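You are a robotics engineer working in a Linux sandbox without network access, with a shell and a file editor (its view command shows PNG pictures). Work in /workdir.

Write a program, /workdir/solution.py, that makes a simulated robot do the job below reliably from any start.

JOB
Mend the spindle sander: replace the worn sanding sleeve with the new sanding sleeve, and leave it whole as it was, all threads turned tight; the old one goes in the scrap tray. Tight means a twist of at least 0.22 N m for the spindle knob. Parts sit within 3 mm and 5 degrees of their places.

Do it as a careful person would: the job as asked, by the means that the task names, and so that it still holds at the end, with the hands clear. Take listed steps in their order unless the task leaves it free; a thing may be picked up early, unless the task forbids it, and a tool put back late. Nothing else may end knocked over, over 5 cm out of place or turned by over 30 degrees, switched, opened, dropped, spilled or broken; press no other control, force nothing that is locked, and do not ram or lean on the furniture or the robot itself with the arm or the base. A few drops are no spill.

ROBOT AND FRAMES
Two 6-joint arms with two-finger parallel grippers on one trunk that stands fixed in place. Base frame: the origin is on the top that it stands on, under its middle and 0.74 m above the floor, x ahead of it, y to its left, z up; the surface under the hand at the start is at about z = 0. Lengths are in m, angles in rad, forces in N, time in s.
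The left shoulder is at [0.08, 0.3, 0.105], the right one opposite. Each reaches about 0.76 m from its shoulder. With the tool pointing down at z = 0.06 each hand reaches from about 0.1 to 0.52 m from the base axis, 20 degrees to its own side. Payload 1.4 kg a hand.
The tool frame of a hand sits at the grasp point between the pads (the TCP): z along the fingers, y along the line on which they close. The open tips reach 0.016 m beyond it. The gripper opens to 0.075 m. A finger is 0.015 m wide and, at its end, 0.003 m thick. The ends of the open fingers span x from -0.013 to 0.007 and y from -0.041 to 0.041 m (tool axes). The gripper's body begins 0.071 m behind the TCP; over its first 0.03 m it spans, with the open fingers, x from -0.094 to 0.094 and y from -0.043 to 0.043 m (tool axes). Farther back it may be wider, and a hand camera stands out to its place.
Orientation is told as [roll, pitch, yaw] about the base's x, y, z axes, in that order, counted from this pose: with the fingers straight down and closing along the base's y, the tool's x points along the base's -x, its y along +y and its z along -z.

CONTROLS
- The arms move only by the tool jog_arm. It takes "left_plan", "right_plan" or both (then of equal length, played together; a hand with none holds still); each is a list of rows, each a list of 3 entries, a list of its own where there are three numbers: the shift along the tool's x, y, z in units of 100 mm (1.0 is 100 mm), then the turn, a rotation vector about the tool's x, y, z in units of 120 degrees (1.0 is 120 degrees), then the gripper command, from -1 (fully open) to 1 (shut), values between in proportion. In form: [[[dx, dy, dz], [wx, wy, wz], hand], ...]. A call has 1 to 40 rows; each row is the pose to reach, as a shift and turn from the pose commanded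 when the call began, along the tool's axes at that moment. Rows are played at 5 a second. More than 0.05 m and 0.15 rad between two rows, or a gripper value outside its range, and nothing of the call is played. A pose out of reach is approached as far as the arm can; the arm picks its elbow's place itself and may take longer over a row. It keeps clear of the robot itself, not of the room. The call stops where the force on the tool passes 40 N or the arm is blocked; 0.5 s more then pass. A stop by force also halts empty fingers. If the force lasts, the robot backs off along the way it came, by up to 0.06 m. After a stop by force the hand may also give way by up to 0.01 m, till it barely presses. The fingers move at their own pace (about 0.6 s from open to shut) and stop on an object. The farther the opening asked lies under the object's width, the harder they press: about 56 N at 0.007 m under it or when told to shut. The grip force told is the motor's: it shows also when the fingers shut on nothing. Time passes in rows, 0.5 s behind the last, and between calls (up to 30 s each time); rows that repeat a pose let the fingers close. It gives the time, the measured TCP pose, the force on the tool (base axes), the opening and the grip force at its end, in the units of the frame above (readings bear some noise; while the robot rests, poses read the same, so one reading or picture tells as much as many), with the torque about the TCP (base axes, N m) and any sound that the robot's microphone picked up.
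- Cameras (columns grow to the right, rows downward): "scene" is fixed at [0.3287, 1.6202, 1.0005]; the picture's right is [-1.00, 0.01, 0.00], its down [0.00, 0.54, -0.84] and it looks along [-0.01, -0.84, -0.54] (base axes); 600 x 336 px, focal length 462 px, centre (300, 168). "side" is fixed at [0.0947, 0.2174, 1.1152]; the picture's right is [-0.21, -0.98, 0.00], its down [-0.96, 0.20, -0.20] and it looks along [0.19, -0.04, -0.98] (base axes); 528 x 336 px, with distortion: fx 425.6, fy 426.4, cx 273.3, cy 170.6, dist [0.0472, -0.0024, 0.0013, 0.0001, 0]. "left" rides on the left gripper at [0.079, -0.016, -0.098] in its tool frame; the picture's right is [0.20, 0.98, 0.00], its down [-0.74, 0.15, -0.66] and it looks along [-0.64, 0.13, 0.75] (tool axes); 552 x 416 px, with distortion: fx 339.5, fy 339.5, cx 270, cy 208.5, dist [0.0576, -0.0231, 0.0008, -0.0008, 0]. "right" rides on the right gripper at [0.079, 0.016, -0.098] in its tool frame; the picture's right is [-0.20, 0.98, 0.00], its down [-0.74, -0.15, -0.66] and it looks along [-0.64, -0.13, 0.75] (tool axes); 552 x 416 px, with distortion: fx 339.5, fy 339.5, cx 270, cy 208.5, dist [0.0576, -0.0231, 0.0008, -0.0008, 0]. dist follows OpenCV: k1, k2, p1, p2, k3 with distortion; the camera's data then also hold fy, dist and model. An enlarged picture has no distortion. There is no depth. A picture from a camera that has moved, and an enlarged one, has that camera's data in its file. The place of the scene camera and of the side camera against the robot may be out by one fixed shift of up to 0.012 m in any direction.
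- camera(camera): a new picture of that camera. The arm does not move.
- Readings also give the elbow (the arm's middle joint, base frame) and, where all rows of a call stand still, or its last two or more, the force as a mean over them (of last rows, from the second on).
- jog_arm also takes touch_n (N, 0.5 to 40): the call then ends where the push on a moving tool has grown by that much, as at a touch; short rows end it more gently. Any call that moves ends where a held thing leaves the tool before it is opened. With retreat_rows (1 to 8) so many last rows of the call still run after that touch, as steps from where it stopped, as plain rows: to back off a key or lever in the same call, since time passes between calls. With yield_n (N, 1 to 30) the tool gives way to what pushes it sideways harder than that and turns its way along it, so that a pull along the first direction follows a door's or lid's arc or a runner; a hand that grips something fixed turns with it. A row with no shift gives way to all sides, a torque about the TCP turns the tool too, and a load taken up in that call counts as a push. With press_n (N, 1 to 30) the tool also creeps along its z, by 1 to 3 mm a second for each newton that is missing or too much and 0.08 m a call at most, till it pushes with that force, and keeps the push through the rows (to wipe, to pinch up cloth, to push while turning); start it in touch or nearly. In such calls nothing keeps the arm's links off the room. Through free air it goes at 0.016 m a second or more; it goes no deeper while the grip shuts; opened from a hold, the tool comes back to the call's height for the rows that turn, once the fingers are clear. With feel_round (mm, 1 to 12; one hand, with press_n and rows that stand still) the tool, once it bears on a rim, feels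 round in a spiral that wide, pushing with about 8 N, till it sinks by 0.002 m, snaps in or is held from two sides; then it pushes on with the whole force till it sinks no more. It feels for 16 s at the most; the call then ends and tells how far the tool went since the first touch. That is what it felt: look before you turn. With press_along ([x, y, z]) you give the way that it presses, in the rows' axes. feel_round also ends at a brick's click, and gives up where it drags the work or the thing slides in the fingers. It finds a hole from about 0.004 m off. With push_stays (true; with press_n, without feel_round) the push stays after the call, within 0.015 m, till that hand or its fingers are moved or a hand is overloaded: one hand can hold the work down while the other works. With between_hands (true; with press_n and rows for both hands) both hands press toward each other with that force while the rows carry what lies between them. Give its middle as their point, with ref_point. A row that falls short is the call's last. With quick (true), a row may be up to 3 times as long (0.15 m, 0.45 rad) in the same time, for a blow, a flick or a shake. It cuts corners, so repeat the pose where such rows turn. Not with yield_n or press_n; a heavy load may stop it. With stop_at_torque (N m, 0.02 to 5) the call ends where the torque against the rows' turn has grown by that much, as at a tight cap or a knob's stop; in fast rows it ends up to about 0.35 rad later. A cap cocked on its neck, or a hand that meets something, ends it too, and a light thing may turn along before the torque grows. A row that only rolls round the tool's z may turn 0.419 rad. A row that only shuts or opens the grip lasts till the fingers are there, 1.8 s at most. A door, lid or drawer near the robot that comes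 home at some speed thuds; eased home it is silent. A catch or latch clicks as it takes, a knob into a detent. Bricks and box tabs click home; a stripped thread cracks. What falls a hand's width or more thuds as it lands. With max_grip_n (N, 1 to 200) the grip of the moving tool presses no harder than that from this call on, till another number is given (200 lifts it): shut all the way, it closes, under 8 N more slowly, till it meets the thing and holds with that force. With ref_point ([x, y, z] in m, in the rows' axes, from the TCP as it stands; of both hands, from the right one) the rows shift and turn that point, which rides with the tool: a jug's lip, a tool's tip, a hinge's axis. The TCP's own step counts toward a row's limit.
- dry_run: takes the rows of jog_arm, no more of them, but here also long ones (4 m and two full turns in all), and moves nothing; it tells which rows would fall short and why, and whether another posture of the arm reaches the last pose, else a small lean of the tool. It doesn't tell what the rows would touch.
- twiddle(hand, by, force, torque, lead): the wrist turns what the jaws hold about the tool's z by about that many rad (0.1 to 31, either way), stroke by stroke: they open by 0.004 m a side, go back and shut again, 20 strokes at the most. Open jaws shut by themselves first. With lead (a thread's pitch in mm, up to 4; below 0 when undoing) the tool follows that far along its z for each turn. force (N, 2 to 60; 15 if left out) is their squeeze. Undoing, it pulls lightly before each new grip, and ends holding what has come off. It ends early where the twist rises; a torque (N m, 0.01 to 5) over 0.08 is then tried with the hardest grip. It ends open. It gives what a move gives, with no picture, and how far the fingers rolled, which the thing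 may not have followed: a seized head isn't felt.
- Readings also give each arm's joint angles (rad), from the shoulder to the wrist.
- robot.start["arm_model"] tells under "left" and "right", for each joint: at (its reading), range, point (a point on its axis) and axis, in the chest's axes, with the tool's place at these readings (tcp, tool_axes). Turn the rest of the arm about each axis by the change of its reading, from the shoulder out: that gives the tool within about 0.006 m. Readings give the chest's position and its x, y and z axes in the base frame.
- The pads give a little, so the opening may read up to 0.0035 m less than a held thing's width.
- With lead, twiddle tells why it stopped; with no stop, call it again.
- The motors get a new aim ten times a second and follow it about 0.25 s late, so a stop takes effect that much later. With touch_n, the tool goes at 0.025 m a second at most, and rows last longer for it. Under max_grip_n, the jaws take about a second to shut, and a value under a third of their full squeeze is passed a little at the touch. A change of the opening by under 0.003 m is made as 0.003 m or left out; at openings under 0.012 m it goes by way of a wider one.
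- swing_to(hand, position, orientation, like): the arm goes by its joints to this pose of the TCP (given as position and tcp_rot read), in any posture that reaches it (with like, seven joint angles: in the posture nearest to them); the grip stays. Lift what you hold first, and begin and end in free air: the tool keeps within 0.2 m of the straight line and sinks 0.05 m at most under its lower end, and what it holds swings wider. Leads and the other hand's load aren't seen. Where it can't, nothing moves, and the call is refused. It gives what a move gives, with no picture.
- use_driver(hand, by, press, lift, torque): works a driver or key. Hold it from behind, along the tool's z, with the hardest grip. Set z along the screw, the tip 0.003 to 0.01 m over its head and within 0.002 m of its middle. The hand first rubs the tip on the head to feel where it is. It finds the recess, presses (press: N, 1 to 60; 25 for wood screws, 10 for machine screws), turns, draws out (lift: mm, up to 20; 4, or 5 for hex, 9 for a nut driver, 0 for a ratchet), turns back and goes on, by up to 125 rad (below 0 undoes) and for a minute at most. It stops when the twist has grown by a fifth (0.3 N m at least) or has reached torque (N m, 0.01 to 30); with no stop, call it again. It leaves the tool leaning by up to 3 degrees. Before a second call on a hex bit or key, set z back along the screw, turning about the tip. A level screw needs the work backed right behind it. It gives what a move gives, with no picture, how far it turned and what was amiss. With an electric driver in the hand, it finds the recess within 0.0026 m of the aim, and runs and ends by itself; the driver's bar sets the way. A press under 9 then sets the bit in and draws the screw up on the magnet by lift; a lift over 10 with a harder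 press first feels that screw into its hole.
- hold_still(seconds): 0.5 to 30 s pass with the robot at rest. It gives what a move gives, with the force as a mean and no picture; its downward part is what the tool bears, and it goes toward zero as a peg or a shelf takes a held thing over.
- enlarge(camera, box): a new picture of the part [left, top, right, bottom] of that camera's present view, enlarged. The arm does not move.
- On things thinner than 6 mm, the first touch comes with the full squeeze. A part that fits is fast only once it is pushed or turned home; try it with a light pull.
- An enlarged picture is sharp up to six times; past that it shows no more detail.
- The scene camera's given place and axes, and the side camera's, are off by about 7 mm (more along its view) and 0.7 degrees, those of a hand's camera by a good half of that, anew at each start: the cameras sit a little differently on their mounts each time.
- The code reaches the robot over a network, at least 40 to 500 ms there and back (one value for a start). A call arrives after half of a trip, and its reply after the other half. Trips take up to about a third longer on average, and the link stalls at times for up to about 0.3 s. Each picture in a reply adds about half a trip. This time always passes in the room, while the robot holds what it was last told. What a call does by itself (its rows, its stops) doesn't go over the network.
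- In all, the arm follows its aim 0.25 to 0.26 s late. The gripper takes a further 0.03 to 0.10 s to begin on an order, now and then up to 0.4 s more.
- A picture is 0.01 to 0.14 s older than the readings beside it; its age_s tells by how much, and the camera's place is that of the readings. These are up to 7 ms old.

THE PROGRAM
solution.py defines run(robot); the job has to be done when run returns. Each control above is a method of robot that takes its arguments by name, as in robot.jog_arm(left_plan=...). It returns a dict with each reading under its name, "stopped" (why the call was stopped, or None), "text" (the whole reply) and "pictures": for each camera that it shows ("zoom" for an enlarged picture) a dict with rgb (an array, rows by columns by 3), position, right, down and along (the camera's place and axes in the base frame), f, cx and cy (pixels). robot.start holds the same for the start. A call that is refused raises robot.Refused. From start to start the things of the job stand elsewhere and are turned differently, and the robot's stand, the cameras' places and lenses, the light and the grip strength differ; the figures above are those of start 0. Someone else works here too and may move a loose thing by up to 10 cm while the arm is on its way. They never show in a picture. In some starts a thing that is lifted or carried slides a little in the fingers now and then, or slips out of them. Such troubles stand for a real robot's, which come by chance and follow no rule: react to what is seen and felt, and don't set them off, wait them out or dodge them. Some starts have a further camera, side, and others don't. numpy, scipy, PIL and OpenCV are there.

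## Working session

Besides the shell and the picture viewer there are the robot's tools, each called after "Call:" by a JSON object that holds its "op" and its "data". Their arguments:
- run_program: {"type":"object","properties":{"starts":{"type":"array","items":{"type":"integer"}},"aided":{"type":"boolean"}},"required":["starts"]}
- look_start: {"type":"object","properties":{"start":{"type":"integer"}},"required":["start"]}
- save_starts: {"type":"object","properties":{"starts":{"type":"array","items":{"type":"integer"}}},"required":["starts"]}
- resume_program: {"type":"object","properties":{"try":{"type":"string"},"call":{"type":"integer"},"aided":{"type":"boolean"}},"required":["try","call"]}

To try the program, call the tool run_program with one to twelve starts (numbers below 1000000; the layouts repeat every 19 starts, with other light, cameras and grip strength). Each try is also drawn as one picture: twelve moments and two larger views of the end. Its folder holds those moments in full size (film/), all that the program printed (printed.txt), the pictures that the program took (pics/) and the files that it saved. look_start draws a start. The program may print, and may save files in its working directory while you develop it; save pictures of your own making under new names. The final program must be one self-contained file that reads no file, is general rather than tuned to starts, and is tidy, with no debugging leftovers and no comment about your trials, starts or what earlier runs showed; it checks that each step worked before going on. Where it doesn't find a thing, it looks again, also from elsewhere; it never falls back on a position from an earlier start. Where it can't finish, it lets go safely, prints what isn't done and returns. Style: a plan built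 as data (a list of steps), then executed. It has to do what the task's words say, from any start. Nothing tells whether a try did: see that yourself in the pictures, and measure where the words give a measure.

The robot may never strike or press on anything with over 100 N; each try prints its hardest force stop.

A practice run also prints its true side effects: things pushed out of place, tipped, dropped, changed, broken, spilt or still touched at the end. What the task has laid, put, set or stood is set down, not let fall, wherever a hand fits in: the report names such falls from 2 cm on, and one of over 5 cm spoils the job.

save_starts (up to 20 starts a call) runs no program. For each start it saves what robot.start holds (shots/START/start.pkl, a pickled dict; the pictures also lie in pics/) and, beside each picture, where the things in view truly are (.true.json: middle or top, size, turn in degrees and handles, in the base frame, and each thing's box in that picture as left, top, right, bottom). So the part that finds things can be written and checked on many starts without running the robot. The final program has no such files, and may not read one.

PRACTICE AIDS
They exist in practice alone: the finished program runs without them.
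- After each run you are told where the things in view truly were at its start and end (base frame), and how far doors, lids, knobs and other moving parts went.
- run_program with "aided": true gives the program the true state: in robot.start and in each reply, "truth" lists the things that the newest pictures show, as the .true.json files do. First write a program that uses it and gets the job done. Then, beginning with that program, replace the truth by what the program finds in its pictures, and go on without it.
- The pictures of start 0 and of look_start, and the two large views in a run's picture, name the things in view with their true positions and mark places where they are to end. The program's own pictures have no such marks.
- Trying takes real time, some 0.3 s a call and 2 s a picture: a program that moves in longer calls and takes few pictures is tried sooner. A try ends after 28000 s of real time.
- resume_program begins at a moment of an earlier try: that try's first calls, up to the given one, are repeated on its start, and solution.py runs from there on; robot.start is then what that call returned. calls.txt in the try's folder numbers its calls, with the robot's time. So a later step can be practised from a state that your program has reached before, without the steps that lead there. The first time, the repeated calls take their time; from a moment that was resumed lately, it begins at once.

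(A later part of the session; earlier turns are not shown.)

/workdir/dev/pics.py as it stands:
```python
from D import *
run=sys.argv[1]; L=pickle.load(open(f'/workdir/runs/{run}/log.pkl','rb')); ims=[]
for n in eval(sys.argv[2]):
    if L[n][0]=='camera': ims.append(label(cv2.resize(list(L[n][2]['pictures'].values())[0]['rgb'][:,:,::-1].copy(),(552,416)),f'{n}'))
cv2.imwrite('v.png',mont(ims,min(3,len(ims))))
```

```bash
cd /workdir; show(){ echo "=== $1"; grep -v sight runs/035_start$1/debug.txt | sed -n "/$2/,\$p" | grep -v -E "spindle knob share 0.00|settled" | cut -c1-165 | head -$3; }; show 109 "plan washer" 60 | tail -42;  for s in 105 107; do echo "== $s"; grep -v sight runs/035_start$s/debug.txt | grep -B6 -A4 "new sleeve is not where" | cut -c1-165; done; for s in 106 111; do echo "== $s"; grep -v sight runs/035_start$s/debug.txt | grep -B6 -A8 "missed the washer" | cut -c1-165; done
```

```text
      DROP was< 1
lay the washer aside: the washer slipped out of the fingers
   [208] spindle washer share 0.45 n 28 at [265.8 -23.8  64.1] tilt 0.0 err [-14.9  22.5  29.2] yaw -134.0 truetilt 83 z [0.004, 0.07]
   [208] search washer share 0.41 n 25 at [230.5  49.1  39. ] tilt 80.3 err [-49.1  93.6   2.3] yaw -134.0 truetilt 83 z [0.004, 0.07]
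   [211] spindle washer share 0.48 n 32 at [265.9 -25.1  64.8] tilt 0.0 err [-14.7  21.2  29.9] yaw -134.0 truetilt 83 z [0.004, 0.07]
   [211] search washer share 0.42 n 25 at [238.4 -97.3  33. ] tilt 49.8 err [-42.7 -52.6  -2.7] yaw -134.0 truetilt 83 z [0.004, 0.07]
   [214] search washer share 0.79 n 41 at [291.7 -10.5  11.6] tilt 0.1 err [ 11.   35.8 -23.3] yaw -134.0 truetilt 83 z [0.004, 0.07]
   [214] search washer share 0.76 n 44 at [291.  -44.3  24.7] tilt 33.0 err [  9.3   1.4 -10.5] yaw -134.0 truetilt 83 z [0.004, 0.07]
   [217] spindle washer share 0.44 n 25 at [265.4 -25.6  66.2] tilt 0.0 err [-15.3  20.7  31.3] yaw -134.0 truetilt 83 z [0.004, 0.07]
   [217] search washer share 0.37 n 26 at [234.8  80.3  15.3] tilt 0.2 err [-45.9 126.5 -19.6] yaw -134.0 truetilt 83 z [0.004, 0.07]
   [220] spindle washer share 0.42 n 25 at [265.4 -25.4  66.2] tilt 0.0 err [-15.3  20.9  31.3] yaw -134.0 truetilt 83 z [0.004, 0.07]
   [220] search washer share 0.37 n 19 at [212.  -58.9  31.5] tilt 64.8 err [-66.8 -13.1  -4.6] yaw -134.0 truetilt 83 z [0.004, 0.07]
   [223] spindle washer share 0.38 n 29 at [265.4 -26.6  68. ] tilt 0.1 err [-15.3  19.7  33.1] yaw -134.0 truetilt 83 z [0.004, 0.07]
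   [223] search washer share 0.44 n 15 at [ 312.3 -148.8   26.3] tilt 31.3 err [  30.6 -102.1   -8.9] yaw -134.0 truetilt 83 z [0.004, 0.07]
   [226] spindle washer share 0.00 n 28 at [265.2 -25.8  66.4] tilt 0.0 err [-15.4  20.5  31.5] yaw -134.0 truetilt 83 z [0.004, 0.07]
   [226] search washer share 0.43 n 20 at [ 279.4 -111.1   19.3] tilt 17.6 err [ -0.8 -65.2 -15.7] yaw -134.0 truetilt 83 z [0.004, 0.07]
   [230] spindle washer share 0.63 n 26 at [263.6 -26.1  57.7] tilt 0.0 err [-17.   20.2  22.8] yaw -134.0 truetilt 83 z [0.004, 0.07]
   [230] search washer share 0.86 n 52 at [298.5 -77.   13.3] tilt 0.1 err [ 17.8 -30.7 -21.6] yaw -134.0 truetilt 83 z [0.004, 0.07]
   [234] search washer share 0.40 n 26 at [ 251.  -116.6   32.4] tilt 48.7 err [-31.3 -70.3  -3.2] yaw -134.0 truetilt 83 z [0.004, 0.07]
   [237] search washer share 0.36 n 33 at [298.4 -91.   28.5] tilt 48.2 err [ 16.5 -45.7  -7.1] yaw -134.0 truetilt 83 z [0.004, 0.07]
   [241] search washer share 0.40 n 30 at [208.8  98.9  13.1] tilt 0.1 err [-71.8 145.2 -21.8] yaw -134.0 truetilt 83 z [0.004, 0.07]
   [244] search washer share 0.42 n 34 at [545.1 171.   23.5] tilt 80.9 err [263.2 218.9 -13.1] yaw -134.0 truetilt 83 z [0.004, 0.07]
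   [247] search washer share 0.40 n 9 at [341.2 183.8  22.6] tilt 66.2 err [ 60.5 232.  -13.5] yaw -134.0 truetilt 83 z [0.004, 0.07]
   [250] search washer share 0.35 n 12 at [218.3 571.7  23.3] tilt 80.9 err [-62.1 620.  -13.3] yaw -134.0 truetilt 83 z [0.004, 0.07]
   [253] search washer share 0.46 n 8 at [153.1 617.2  21.3] tilt 66.0 err [-127.8  661.6  -14.9] yaw -134.0 truetilt 83 z [0.004, 0.07]
   [257] spindle washer share 0.42 n 30 at [265.8 -24.8  59.4] tilt 0.0 err [-14.8  21.5  24.5] yaw -134.0 truetilt 83 z [0.004, 0.07]
   [257] search washer share 0.83 n 64 at [294.6   9.4  16.7] tilt 0.5 err [ 14.   55.6 -18.2] yaw -134.0 truetilt 83 z [0.004, 0.07]
   [260] spindle washer share 0.45 n 38 at [265.6 -25.2  60. ] tilt 0.0 err [-15.1  21.1  25.1] yaw -134.0 truetilt 83 z [0.004, 0.07]
   [260] search washer share 0.61 n 31 at [277.1  20.   13. ] tilt 0.5 err [ -3.6  66.3 -21.9] yaw -134.0 truetilt 83 z [0.004, 0.07]
   [262] plan washer right grip [ 0.  0. 13.] tilt 0 from [277.1  20.   13. ] roll -0.32 to [ 299.3 -125.1   14. ] roll -0.87
   [266] search washer share 0.34 n 18 at [256.8  38.2  12.5] tilt 0.1 err [-23.9  84.5 -22.4] yaw -134.0 truetilt 83 z [0.004, 0.07]
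lay the washer aside: the washer is not where it should be
   [272] spindle washer share 0.60 n 28 at [264.6 -27.3  56.4] tilt 0.1 err [-16.1  19.   21.5] yaw -134.0 truetilt 83 z [0.004, 0.07]
   [272] search washer share 0.80 n 56 at [290.7 -65.5  14.4] tilt 0.3 err [ 10.1 -19.2 -20.5] yaw -134.0 truetilt 83 z [0.004, 0.07]
   [276] spindle washer share 0.50 n 28 at [265.4 -25.5  64.1] tilt 0.0 err [-15.3  20.7  29.2] yaw -134.0 truetilt 83 z [0.004, 0.07]
   [276] search washer share 0.37 n 12 at [ 241.9 -116.7   13.4] tilt 0.0 err [-38.7 -70.4 -21.5] yaw -134.0 truetilt 83 z [0.004, 0.07]
   [279] spindle washer share 0.43 n 33 at [265.4 -25.4  66.7] tilt 0.0 err [-15.2  20.9  31.8] yaw -134.0 truetilt 83 z [0.004, 0.07]
   [279] search washer share 0.33 n 25 at [309.1 -40.4  14.1] tilt 0.0 err [ 28.4   5.8 -20.8] yaw -134.0 truetilt 83 z [0.004, 0.07]
   [282] search washer share 0.81 n 48 at [291.1 -12.1  13.2] tilt 0.1 err [ 10.4  34.2 -21.7] yaw -134.0 truetilt 83 z [0.004, 0.07]
   [282] search washer share 0.72 n 53 at [291.3 -44.6  26.5] tilt 32.0 err [ 9.7  1.1 -8.7] yaw -134.0 truetilt 83 z [0.004, 0.07]
   [285] spindle washer share 0.43 n 24 at [265.2 -25.7  66.4] tilt 0.0 err [-15.4  20.6  31.5] yaw -134.0 truetilt 83 z [0.004, 0.07]
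   [285] search washer share 0.42 n 22 at [248.7  84.5  13.8] tilt 0.1 err [-31.9 130.8 -21.1] yaw -134.0 truetilt 83 z [0.004, 0.07]
== 105
   [248] lower left 9.9 lag [ 0.8 -0.2  6.5] miss [-0.5 -0.  -9.9]
   [252] search worn sleeve share 0.98 n 135 at [450.9 180.8   2.6] tilt 0.3 err [-1.6 -0.5 -1.1] yaw 78.0 truetilt 0 z [0.004, 0.055]
   [253] search scrap tray share 0.91 n 58 at [452.6 179.5   2.6] tilt 0.1 err [-3.  -2.9  2.6] yaw -52.0 truetilt 0 z [0.0, 0.04]
Done: put the worn sleeve in the scrap tray
   [257] plan new sleeve right grip [ 0.  0. 34.] tilt 0 from [ 389.8 -240.4   -1.5] roll -0.11 to [272.1 -49.6   8. ] roll -0.10
   [261] search new sleeve share 0.00 n 22 at [ 392.3 -252.4   -1.7] tilt 0.2 err [-42.2 -56.4  -1.4] yaw -79.0 truetilt 0 z [0.0, 0.051]
put the new sleeve on the drum: the new sleeve is not where it should be
   [267] search new sleeve share 0.96 n 124 at [ 432.2 -196.4   -1. ] tilt 0.3 err [-2.3 -0.2 -0.7] yaw -79.0 truetilt 0 z [0.0, 0.051]
   [270] search new sleeve share 0.97 n 124 at [ 434.9 -196.2   -0.3] tilt 0.1 err [ 0.5 -0.1  0. ] yaw -79.0 truetilt 0 z [0.0, 0.051]
   [272] plan new sleeve right grip [ 0.  0. 34.] tilt 0 from [ 435.  -196.2   -0.4] roll 0.77 to [272.1 -49.6   8. ] roll -0.10
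   [276] search new sleeve share 1.00 n 135 at [ 434.3 -197.3   -0.5] tilt 0.1 err [-0.1 -1.3 -0.2] yaw -79.0 truetilt 0 z [0.0, 0.051]
== 107
   [260] lower left 15.9 lag [-0.1  1.1  8.4] miss [ -0.2  -0.6 -15.9]
   [264] search worn sleeve share 0.94 n 134 at [248.5  52.8   8.8] tilt 0.7 err [-2.2  1.3  5.1] yaw -59.0 truetilt 0 z [0.004, 0.055]
   [265] search scrap tray share 0.69 n 40 at [241.5  34.8   0.9] tilt 0.3 err [ -8.2 -19.6   0.9] yaw -77.0 truetilt 0 z [0.0, 0.04]
Done: put the worn sleeve in the scrap tray
   [267] plan new sleeve right grip [ 0.  0. 34.] tilt 0 from [ 429.8 -146.    -1.6] roll 0.76 to [ 287.8 -197.2    8. ] roll 0.08
   [271] search new sleeve share 0.00 n 11 at [ 419.1 -166.    -1.8] tilt 0.2 err [-79.  -84.3  -1.5] yaw -41.0 truetilt 0 z [0.0, 0.051]
put the new sleeve on the drum: the new sleeve is not where it should be
   [276] spindle new sleeve share 0.00 n 12 at [ 287.6 -196.9   52.6] tilt 0.0 err [-210.6 -115.2   52.9] yaw -41.0 truetilt 0 z [0.0, 0.051]
   [276] search new sleeve share 0.95 n 127 at [499.8 -83.3  -0.3] tilt 0.2 err [ 1.7 -1.7  0. ] yaw -41.0 truetilt 0 z [0.0, 0.051]
   [279] search new sleeve share 0.97 n 128 at [499.  -82.9   0.9] tilt 0.2 err [ 0.8 -1.2  1.2] yaw -41.0 truetilt 0 z [0.0, 0.051]
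   [281] plan new sleeve right grip [ 0.  0. 34.] tilt 23 from [499.  -82.9   0.9] roll -0.09 to [ 287.8 -197.2    8. ] roll 0.08
== 106
   [307] spindle new sleeve share 0.90 n 130 at [272.4 161.1   7.5] tilt 0.3 err [ 0.4 -0.2 -0.2] yaw 133.0 truetilt 0 z [0.008, 0.059]
Done: put the new sleeve on the drum
   [309] plan washer left grip [ 0.  0. 13.] tilt 0 from [237.8  62.   13.9] roll 0.04 to [271.9 161.4  59. ] roll 0.06
   [314] search washer share 0.98 n 73 at [237.5  62.1  14.2] tilt 0.2 err [-0.4  0.4  0.3] yaw 46.0 truetilt 180 z [0.014, 0.018]
   [319] lower left 5.8 lag [ 0.5 -0.3 10.8] miss [ 0.1  0.3 -5.8]
   [320] search washer share 0.24 n 11 at [246.5  53.5  15.4] tilt 0.1 err [-40.5 -26.8   1.5] yaw 56.0 truetilt 180 z [0.014, 0.018]
put the washer back: the fingers missed the washer
   [328] spindle washer share 0.00 n 14 at [270.7 162.9  57.7] tilt 0.0 err [ 3.8 97.5 43.8] yaw 58.0 truetilt 180 z [0.014, 0.018]
   [328] search washer share 0.96 n 74 at [266.6  64.7  14.1] tilt 0.1 err [-0.4 -0.8  0.2] yaw 58.0 truetilt 180 z [0.014, 0.018]
   [331] search washer share 0.99 n 74 at [266.4  64.4  14.1] tilt 0.1 err [-0.6 -1.1  0.2] yaw 58.0 truetilt 180 z [0.014, 0.018]
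   [333] plan washer left grip [ 0.  0. 13.] tilt 0 from [266.4  64.4  14.2] roll 0.10 to [271.9 161.4  59. ] roll 0.06
   [337] search washer share 0.98 n 72 at [266.6  64.9  14. ] tilt 0.2 err [-0.3 -0.5  0.1] yaw 58.0 truetilt 180 z [0.014, 0.018]
   [343] lower left 2.4 lag [ 0.8 -2.3  7.4] miss [-0.2  0.9 -2.4]
   [344] search washer share 0.97 n 83 at [266.7  64.9  13.7] tilt 0.2 err [-0.2 -0.5 -0.2] yaw 58.0 truetilt 180 z [0.014, 0.018]
   [346] closed left on washer 0.0458
== 111
   [403] spindle new sleeve share 0.97 n 132 at [270.  -35.9   8. ] tilt 0.1 err [-0.2 -0.1  0.3] yaw -40.0 truetilt 0 z [0.008, 0.059]
Done: put the new sleeve on the drum
   [405] plan washer right grip [ 0.  0. 13.] tilt 0 from [ 244.9 -138.9   14. ] roll -0.13 to [270.2 -35.9  59. ] roll 0.09
   [410] search washer share 0.97 n 73 at [ 244.9 -138.9   14. ] tilt 0.1 err [-0.5 -0.   0.1] yaw -136.0 truetilt 0 z [0.014, 0.018]
   [416] lower left 1.9 lag [0.9 1.9 5.3] miss [-0.3 -0.1 -1.9]
   [417] search washer share 0.23 n 10 at [ 232.6 -136.5   11.3] tilt 0.1 err [-72.5  -2.9  -2.6] yaw -141.0 truetilt 0 z [0.014, 0.018]
put the washer back: the fingers missed the washer
   [426] spindle washer share 0.00 n 21 at [268.5 -35.2  56.9] tilt 0.0 err [-36.6  98.4  43. ] yaw -141.0 truetilt 0 z [0.014, 0.018]
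   [426] search washer share 0.98 n 88 at [ 305.7 -133.3   13.4] tilt 0.1 err [ 0.5  0.3 -0.5] yaw -141.0 truetilt 0 z [0.014, 0.018]
   [429] search washer share 0.88 n 73 at [ 305.  -133.7   13.8] tilt 0.1 err [-0.1 -0.1 -0.1] yaw -141.0 truetilt 0 z [0.014, 0.018]
   [431] plan washer right grip [ 0.  0. 13.] tilt 0 from [ 305.4 -133.5   13.2] roll 0.00 to [270.2 -35.9  59. ] roll 0.09
   [435] search washer share 0.99 n 74 at [ 305.1 -133.5   13.7] tilt 0.1 err [-0.1  0.1 -0.2] yaw -141.0 truetilt 0 z [0.014, 0.018]
   [441] lower left 2.6 lag [1.  1.6 7. ] miss [-0.7 -0.5 -2.6]
   [442] search washer share 0.98 n 84 at [ 304.8 -132.7   13. ] tilt 0.0 err [-0.4  0.9 -0.9] yaw -141.0 truetilt 0 z [0.014, 0.018]
   [444] closed right on washer 0.046
```

```bash
cd /workdir/dev; python3 pics.py 035_start109 "[208,211,217,220,223,230,257,260,272]"
```

```text
(no output)
```

View /workdir/dev/v.png

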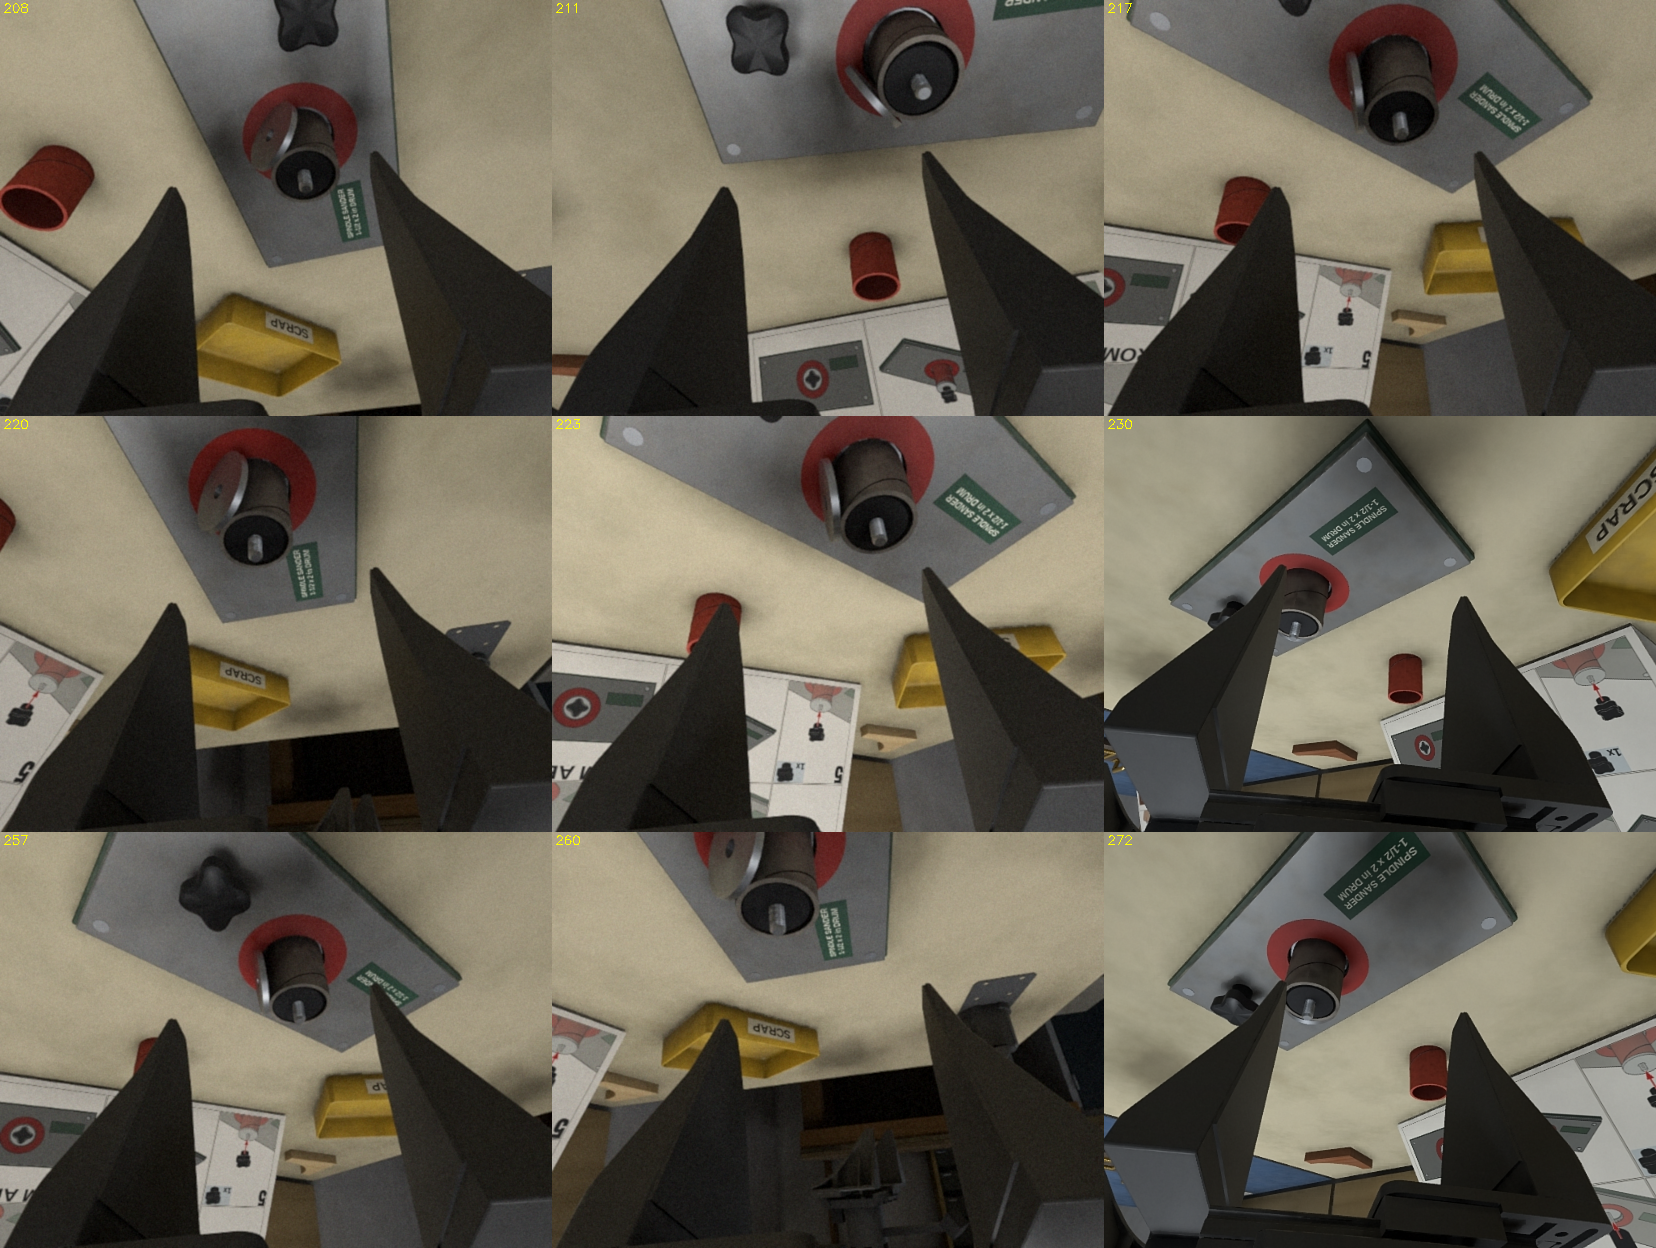

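```bash
cd /workdir; grep -v sight runs/035_start105/debug.txt | sed -n '/Done: put the washer back/,$p' | grep -v -E "spindle knob share 0.00|settled|lower left|: none|closed" | cut -c1-150 | head -70
```

```text
Done: put the washer back
   [353] plan knob right grip [ 5.   0.  26.4] tilt 46 from [ 239.7 -116.7   29.8] roll -0.64 to [ 240.7 -150.1   14. ] roll -2.02
   [357] search knob share 0.87 n 59 at [ 239.1 -116.7   30.9] tilt 89.4 err [-0.1 -0.2  0.8] yaw -80.0 truetilt 90 z [0.002, 0.059]
   [365] search knob share 0.90 n 63 at [ 197.7 -125.2   30.4] tilt 89.6 err [-15.5  -3.3   0.3] yaw -80.0 truetilt 90 z [0.002, 0.059]
      DROP kno> 4
put the knob back: the knob slipped out of the fingers
   [376] search knob share 0.00 n 27 at [255.6 -50.4  14.6] tilt 0.1 err [ 130.5 -130.6   13.8] yaw 105.0 truetilt 180 z [0.0, 0.028]
   [379] search knob share 0.00 n 20 at [ 189.7 -123.2   -0.1] tilt 0.0 err [  64.6 -203.3   -0.8] yaw 105.0 truetilt 180 z [0.0, 0.028]
   [382] search knob share 0.57 n 30 at [390.1 320.3  14.1] tilt 89.0 err [252.7 235.    0.3] yaw 105.0 truetilt 180 z [0.0, 0.028]
   [382] search knob share 1.00 n 60 at [130.4  92.7  -0.1] tilt 0.1 err [ 5.3 12.5 -0.8] yaw 105.0 truetilt 180 z [0.0, 0.028]
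   [385] search knob share 0.96 n 30 at [122.7  84.4  -4.8] tilt 0.1 err [-2.4  4.2 -5.5] yaw 105.0 truetilt 180 z [0.0, 0.028]
   [388] search knob share 0.94 n 57 at [124.7  81.1  29. ] tilt 0.2 err [-0.4  1.   1.7] yaw 105.0 truetilt 180 z [0.0, 0.028]
   [401] plan knob right grip [-0.   0.  14.5] tilt 180 from [124.7  81.1  29. ] roll -1.89 to [ 240.7 -150.1   40.5] roll 0.06
   [405] search knob share 0.82 n 57 at [124.1  81.4  29.3] tilt 0.3 err [-1.1  1.2  2. ] yaw 105.0 truetilt 180 z [0.0, 0.028]
   [416] search knob share 0.88 n 50 at [123.2  82.7  29.1] tilt 0.3 err [-2.   2.5  1.9] yaw 105.0 truetilt 180 z [0.0, 0.028]
   [422] hold [  1.4   0.4 -13.2] knob share 0.83 n 33 at [ 239.3 -149.2  115.1] tilt 0.5 err [-1.3 -0.1  0.8] yaw 178.0 truetilt 179 z [0.086, 0.115]
   [436] search knob share 0.88 n 51 at [ 241.7 -150.9   42.8] tilt 0.1 err [-1.  -0.9  1.6] yaw 178.0 truetilt 180 z [0.014, 0.042]
   [446] plan knob right grip [-0.   0.  14.5] tilt 180 from [ 241.3 -151.1   43.5] roll 0.05 to [ 306.7 -149.    40.5] roll -0.06
   [449] search knob share 0.86 n 51 at [ 241.7 -150.9   42.9] tilt 0.1 err [-1.  -0.9  1.6] yaw 178.0 truetilt 180 z [0.014, 0.042]
   [458] search knob share 0.86 n 50 at [ 241.9 -150.8   42.2] tilt 0.3 err [-0.8 -0.9  0.9] yaw 178.0 truetilt 180 z [0.014, 0.042]
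   [464] hold [  0.1   0.2 -13. ] knob share 0.80 n 32 at [ 305.3 -147.   114.7] tilt 0.8 err [-0.2 -0.1  1.4] yaw 165.0 truetilt 180 z [0.086, 0.114]
   [478] search knob share 0.91 n 58 at [ 307.4 -150.5   43.3] tilt 0.2 err [-0.4 -0.5  2.1] yaw 164.0 truetilt 180 z [0.014, 0.042]
   [487] plan knob right grip [-0.   0.  14.5] tilt 180 from [ 307.1 -150.6   43.7] roll -0.06 to [ 240.7 -150.1   40.5] roll -0.20
   [490] search knob share 0.94 n 54 at [ 307.2 -150.6   43.7] tilt 0.2 err [-0.6 -0.6  2.5] yaw 164.0 truetilt 180 z [0.014, 0.042]
   [499] search knob share 0.92 n 53 at [ 306.9 -149.9   42.5] tilt 0.0 err [-0.8  0.1  1.2] yaw 164.0 truetilt 180 z [0.014, 0.042]
   [505] hold [ -0.5   0.1 -12.7] knob share 0.86 n 32 at [ 241.5 -149.5  112.3] tilt 0.7 err [-0.2 -0.6  1. ] yaw 164.0 truetilt 180 z [0.084, 0.112]
   [519] search knob share 0.84 n 54 at [ 239.6 -150.6   43. ] tilt 0.2 err [-0.1 -0.6  1.8] yaw 164.0 truetilt 180 z [0.014, 0.042]
   [529] plan knob right grip [-0.   0.  14.5] tilt 180 from [ 239.6 -150.6   43. ] roll -0.22 to [ 306.7 -149.    40.5] roll -0.06
   [532] search knob share 0.89 n 49 at [ 239.6 -150.5   42.9] tilt 0.1 err [-0.1 -0.4  1.6] yaw 164.0 truetilt 180 z [0.014, 0.042]
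   [544] search knob share 0.91 n 55 at [ 239.7 -150.6   42.4] tilt 0.0 err [ 0.  -0.5  1.1] yaw 164.0 truetilt 180 z [0.014, 0.042]
   [550] hold [  0.8   0.3 -12.9] knob share 0.83 n 33 at [ 304.8 -146.7  114.5] tilt 0.5 err [-0.7 -0.6  1.3] yaw 162.0 truetilt 179 z [0.086, 0.115]
   [564] search knob share 0.93 n 52 at [ 306.6 -150.2   43.5] tilt 0.3 err [-1.1 -0.2  2.3] yaw 163.0 truetilt 180 z [0.014, 0.042]
   [573] plan knob right grip [-0.   0.  14.5] tilt 180 from [ 306.6 -150.2   43.5] roll -0.06 to [ 240.7 -150.1   40.5] roll -0.20
   [576] search knob share 0.95 n 57 at [ 306.7 -150.2   43.6] tilt 0.2 err [-1.  -0.3  2.3] yaw 163.0 truetilt 180 z [0.014, 0.042]
   [585] search knob share 0.91 n 57 at [ 307.1 -149.9   42.6] tilt 0.1 err [-0.6  0.1  1.3] yaw 163.0 truetilt 180 z [0.014, 0.042]
   [591] hold [ -0.2   0.3 -12.9] knob share 0.85 n 33 at [ 240.8 -150.4  111.9] tilt 0.7 err [-0.8 -0.5  0.7] yaw 163.0 truetilt 180 z [0.084, 0.112]
   [605] search knob share 0.84 n 52 at [ 240.7 -150.1   42.8] tilt 0.2 err [-0.  -0.   1.6] yaw 164.0 truetilt 180 z [0.014, 0.042]
   [615] plan knob right grip [-0.   0.  14.5] tilt 180 from [ 240.4 -150.1   43.2] roll -0.21 to [ 306.7 -149.    40.5] roll -0.06
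   [618] search knob share 0.81 n 50 at [ 240.4 -150.1   43.4] tilt 0.1 err [-0.3 -0.   2.1] yaw 164.0 truetilt 180 z [0.014, 0.042]
   [627] search knob share 0.89 n 52 at [ 240.8 -150.1   42.3] tilt 0.1 err [ 0.1 -0.   1. ] yaw 164.0 truetilt 180 z [0.014, 0.042]
   [633] hold [ -0.2   0.3 -12.9] knob share 0.87 n 32 at [ 305.2 -146.7  114.4] tilt 0.6 err [-0.4 -0.5  1.2] yaw 163.0 truetilt 180 z [0.086, 0.114]
   [647] search knob share 0.91 n 60 at [ 307.4 -150.1   43.2] tilt 0.2 err [-0.4 -0.1  2. ] yaw 164.0 truetilt 180 z [0.014, 0.042]
put the knob back: no arm can bring the knob to its place
   [652] search knob share 0.97 n 62 at [ 307.3 -150.2   42.4] tilt 0.1 err [-0.4 -0.2  1.1] yaw 164.0 truetilt 180 z [0.014, 0.042]
   [655] search knob share 0.97 n 61 at [ 306.8 -150.    42.6] tilt 0.1 err [-1.   0.1  1.4] yaw 164.0 truetilt 180 z [0.014, 0.042]
   [663] plan knob right grip [-0.   0.  14.5] tilt 180 from [ 306.4 -149.7   43.5] roll -0.08 to [ 240.7 -150.1   40.5] roll -0.73
   [667] search knob share 0.92 n 55 at [ 307.4 -150.    42.9] tilt 0.2 err [-0.4 -0.   1.6] yaw 164.0 truetilt 180 z [0.014, 0.042]
   [677] search knob share 0.93 n 57 at [ 306.8 -149.2   42.4] tilt 0.1 err [-0.9  0.7  1.1] yaw 164.0 truetilt 180 z [0.014, 0.042]
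   [683] hold [  0.3   0.4 -13. ] knob share 0.86 n 33 at [ 241.3 -149.8  114. ] tilt 1.0 err [-0.2  0.1  0.8] yaw 133.0 truetilt 180 z [0.086, 0.114]
   [697] search knob share 0.98 n 61 at [ 240.  -150.2   43.3] tilt 0.1 err [-0.7 -0.2  2. ] yaw 134.0 truetilt 180 z [0.014, 0.042]
   [708] plan knob right grip [-0.   0.  14.5] tilt 180 from [ 239.7 -150.2   43.8] roll -0.73 to [ 306.7 -149.    40.5] roll -0.85
   [711] search knob share 0.95 n 58 at [ 240.2 -150.3   43.2] tilt 0.1 err [-0.6 -0.2  1.9] yaw 134.0 truetilt 180 z [0.014, 0.042]
   [720] search knob share 0.96 n 56 at [ 240.3 -150.2   42.4] tilt 0.1 err [-0.4 -0.2  1.2] yaw 134.0 truetilt 180 z [0.014, 0.042]
   [726] hold [  0.4   0.2 -12.9] knob share 0.84 n 33 at [ 304.4 -149.1  113.6] tilt 0.7 err [-1.3 -1.2  0.3] yaw 119.0 truetilt 180 z [0.086, 0.114]
   [740] search knob share 0.95 n 56 at [ 307.  -150.6   42.8] tilt 0.0 err [-0.7 -1.6  1.6] yaw 119.0 truetilt 180 z [0.014, 0.042]
   [750] plan knob right grip [-0.   0.  14.5] tilt 180 from [ 306.9 -150.5   42.9] roll -0.84 to [ 240.7 -150.1   40.5] roll -0.73
   [753] search knob share 0.97 n 58 at [ 307.3 -149.9   42.5] tilt 0.1 err [-0.4 -0.9  1.2] yaw 119.0 truetilt 180 z [0.014, 0.042]
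   [762] search knob share 0.93 n 56 at [ 307.  -149.6   41.6] tilt 0.2 err [-0.7 -0.6  0.4] yaw 119.0 truetilt 180 z [0.014, 0.042]
   [768] hold [  0.6   0.3 -12.6] knob share 0.81 n 31 at [ 240.1 -148.5  112.7] tilt 1.0 err [-0.8 -0.4  0.5] yaw 132.0 truetilt 180 z [0.085, 0.113]
   [782] search knob share 0.95 n 58 at [ 240.2 -150.    43.1] tilt 0.1 err [-0.5  0.1  1.8] yaw 133.0 truetilt 180 z [0.014, 0.042]
   [793] plan knob right grip [-0.   0.  14.5] tilt 180 from [ 240.2 -150.    43.1] roll -0.75 to [ 306.7 -149.    40.5] roll -0.85
   [796] search knob share 0.98 n 58 at [ 240.1 -149.9   43.5] tilt 0.1 err [-0.6  0.2  2.2] yaw 133.0 truetilt 180 z [0.014, 0.042]
   [805] search knob share 0.92 n 56 at [ 240.2 -150.4   42.7] tilt 0.2 err [-0.6 -0.3  1.4] yaw 133.0 truetilt 180 z [0.014, 0.042]
   [811] hold [ -0.1   0.3 -13. ] knob share 0.81 n 32 at [ 304.2 -148.3  113.3] tilt 0.8 err [-0.3 -1.3  1. ] yaw 119.0 truetilt 179 z [0.085, 0.114]
   [824] search knob share 0.97 n 59 at [ 306.7 -150.    43. ] tilt 0.1 err [-1.  -1.   1.8] yaw 119.0 truetilt 180 z [0.014, 0.042]
   [834] plan knob right grip [-0.   0.  14.5] tilt 180 from [ 306.7 -150.    43. ] roll -0.84 to [ 240.7 -150.1   40.5] roll -0.73
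   [837] search knob share 0.98 n 58 at [ 306.7 -149.3   42.8] tilt 0.0 err [-1.  -0.2  1.5] yaw 119.0 truetilt 180 z [0.014, 0.042]
   [846] search knob share 0.94 n 55 at [ 307.1 -149.5   42. ] tilt 0.0 err [-0.6 -0.5  0.7] yaw 119.0 truetilt 180 z [0.014, 0.042]
   [852] hold [  0.3   0.4 -12.9] knob share 0.86 n 33 at [ 240.5 -148.4  112.9] tilt 0.8 err [-1.1 -0.5  1.7] yaw 134.0 truetilt 180 z [0.084, 0.112]
   [867] search knob share 0.97 n 60 at [ 241.1 -150.3   43.1] tilt 0.1 err [-0.6 -0.2  1.8] yaw 134.0 truetilt 180 z [0.014, 0.042]
```

```bash
cd /workdir; for s in 110 106 111; do echo == $s; grep -v sight runs/035_start$s/debug.txt | grep -E "plan knob (l|r)|hold.*knob|DROP" | cut -c1-150 | head -30; done
```

```text
== 110
      DROP kno< 3
      DROP was< 2
   [361] plan knob right grip [-0.   0.  14.5] tilt 180 from [ 250.6 -168.4   44.1] roll 0.17 to [ 238.3 -141.7   40.5] roll 0.85
      DROP kno> 2
   [401] plan knob right grip [-5.   0.  16.6] tilt 134 from [ 244.5 -165.    42.6] roll 1.85 to [ 245.  -153.1   29.7] roll 1.36
      DROP kno> 5
   [437] plan knob right grip [-5.   0.  16.6] tilt 134 from [ 245.1 -165.4   43. ] roll 1.85 to [ 245.  -153.1   29.7] roll 1.36
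      DROP kno> 7
   [475] plan knob right grip [-5.   0.  16.6] tilt 134 from [ 244.7 -166.5   42. ] roll 1.85 to [ 245.  -153.1   29.7] roll 1.36
   [494] hold [13.4 -0.  -5.1] knob share 0.70 n 25 at [ 246.7 -151.4  102.6] tilt 89.6 err [ 0.7 -1.3 -1.4] yaw 32.0 truetilt 91 z [0.075, 0.132]
   [520] plan knob left grip [ 5.   0.  26.4] tilt 46 from [ 246.3 -153.7   30.1] roll 0.17 to [ 304.3 -142.4   14. ] roll 1.86
   [538] hold [-15.8  -0.1  20.7] knob share 0.86 n 32 at [ 302.9 -142.    88.9] tilt 0.9 err [ 0.4  0.3 -0.9] yaw 90.0 truetilt 1 z [0.088, 0.117]
   [556] plan knob right grip [ 0.  0. 22.] tilt 0 from [ 307.3 -143.    14.5] roll 0.22 to [272.4 -42.   70. ] roll 1.48
   [573] hold [-1.4  0.2 20.5] knob share 0.62 n 20 at [271.1 -43.5  77.2] tilt 0.4 err [-0.4 -0.6 -1.6] yaw -179.0 truetilt 0 z [0.078, 0.106]
== 106
      DROP kno< 2
      DROP was< 3
   [373] plan knob left grip [-7.   0.  21.5] tilt 90 from [265.  260.9  30.1] roll -1.68 to [228.3 268.3  29.7] roll -0.31
      DROP kno> 1
   [407] plan knob right grip [ 5.   0.  26.4] tilt 46 from [263.2 260.9  30. ] roll -0.01 to [237.9  61.7  14. ] roll -1.89
      DROP kno> 5
== 111
      DROP kno< 4
   [166] plan knob right grip [ 5.   0.  26.4] tilt 46 from [254.8 -67.6  32.4] roll -0.17 to [230.3  61.6  14. ] roll 1.97
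      DROP kno> 5
   [193] plan knob right grip [ 5.   0.  26.4] tilt 46 from [254.4 -68.4  31. ] roll -0.27 to [ 244.3 -137.9   14. ] roll -1.82
      DROP kno> 2
   [220] plan knob right grip [ 5.   0.  26.4] tilt 46 from [254.3 -70.2  30.1] roll -0.22 to [ 244.3 -137.9   14. ] roll -1.83
      DROP kno> 2
      DROP was< 3
```

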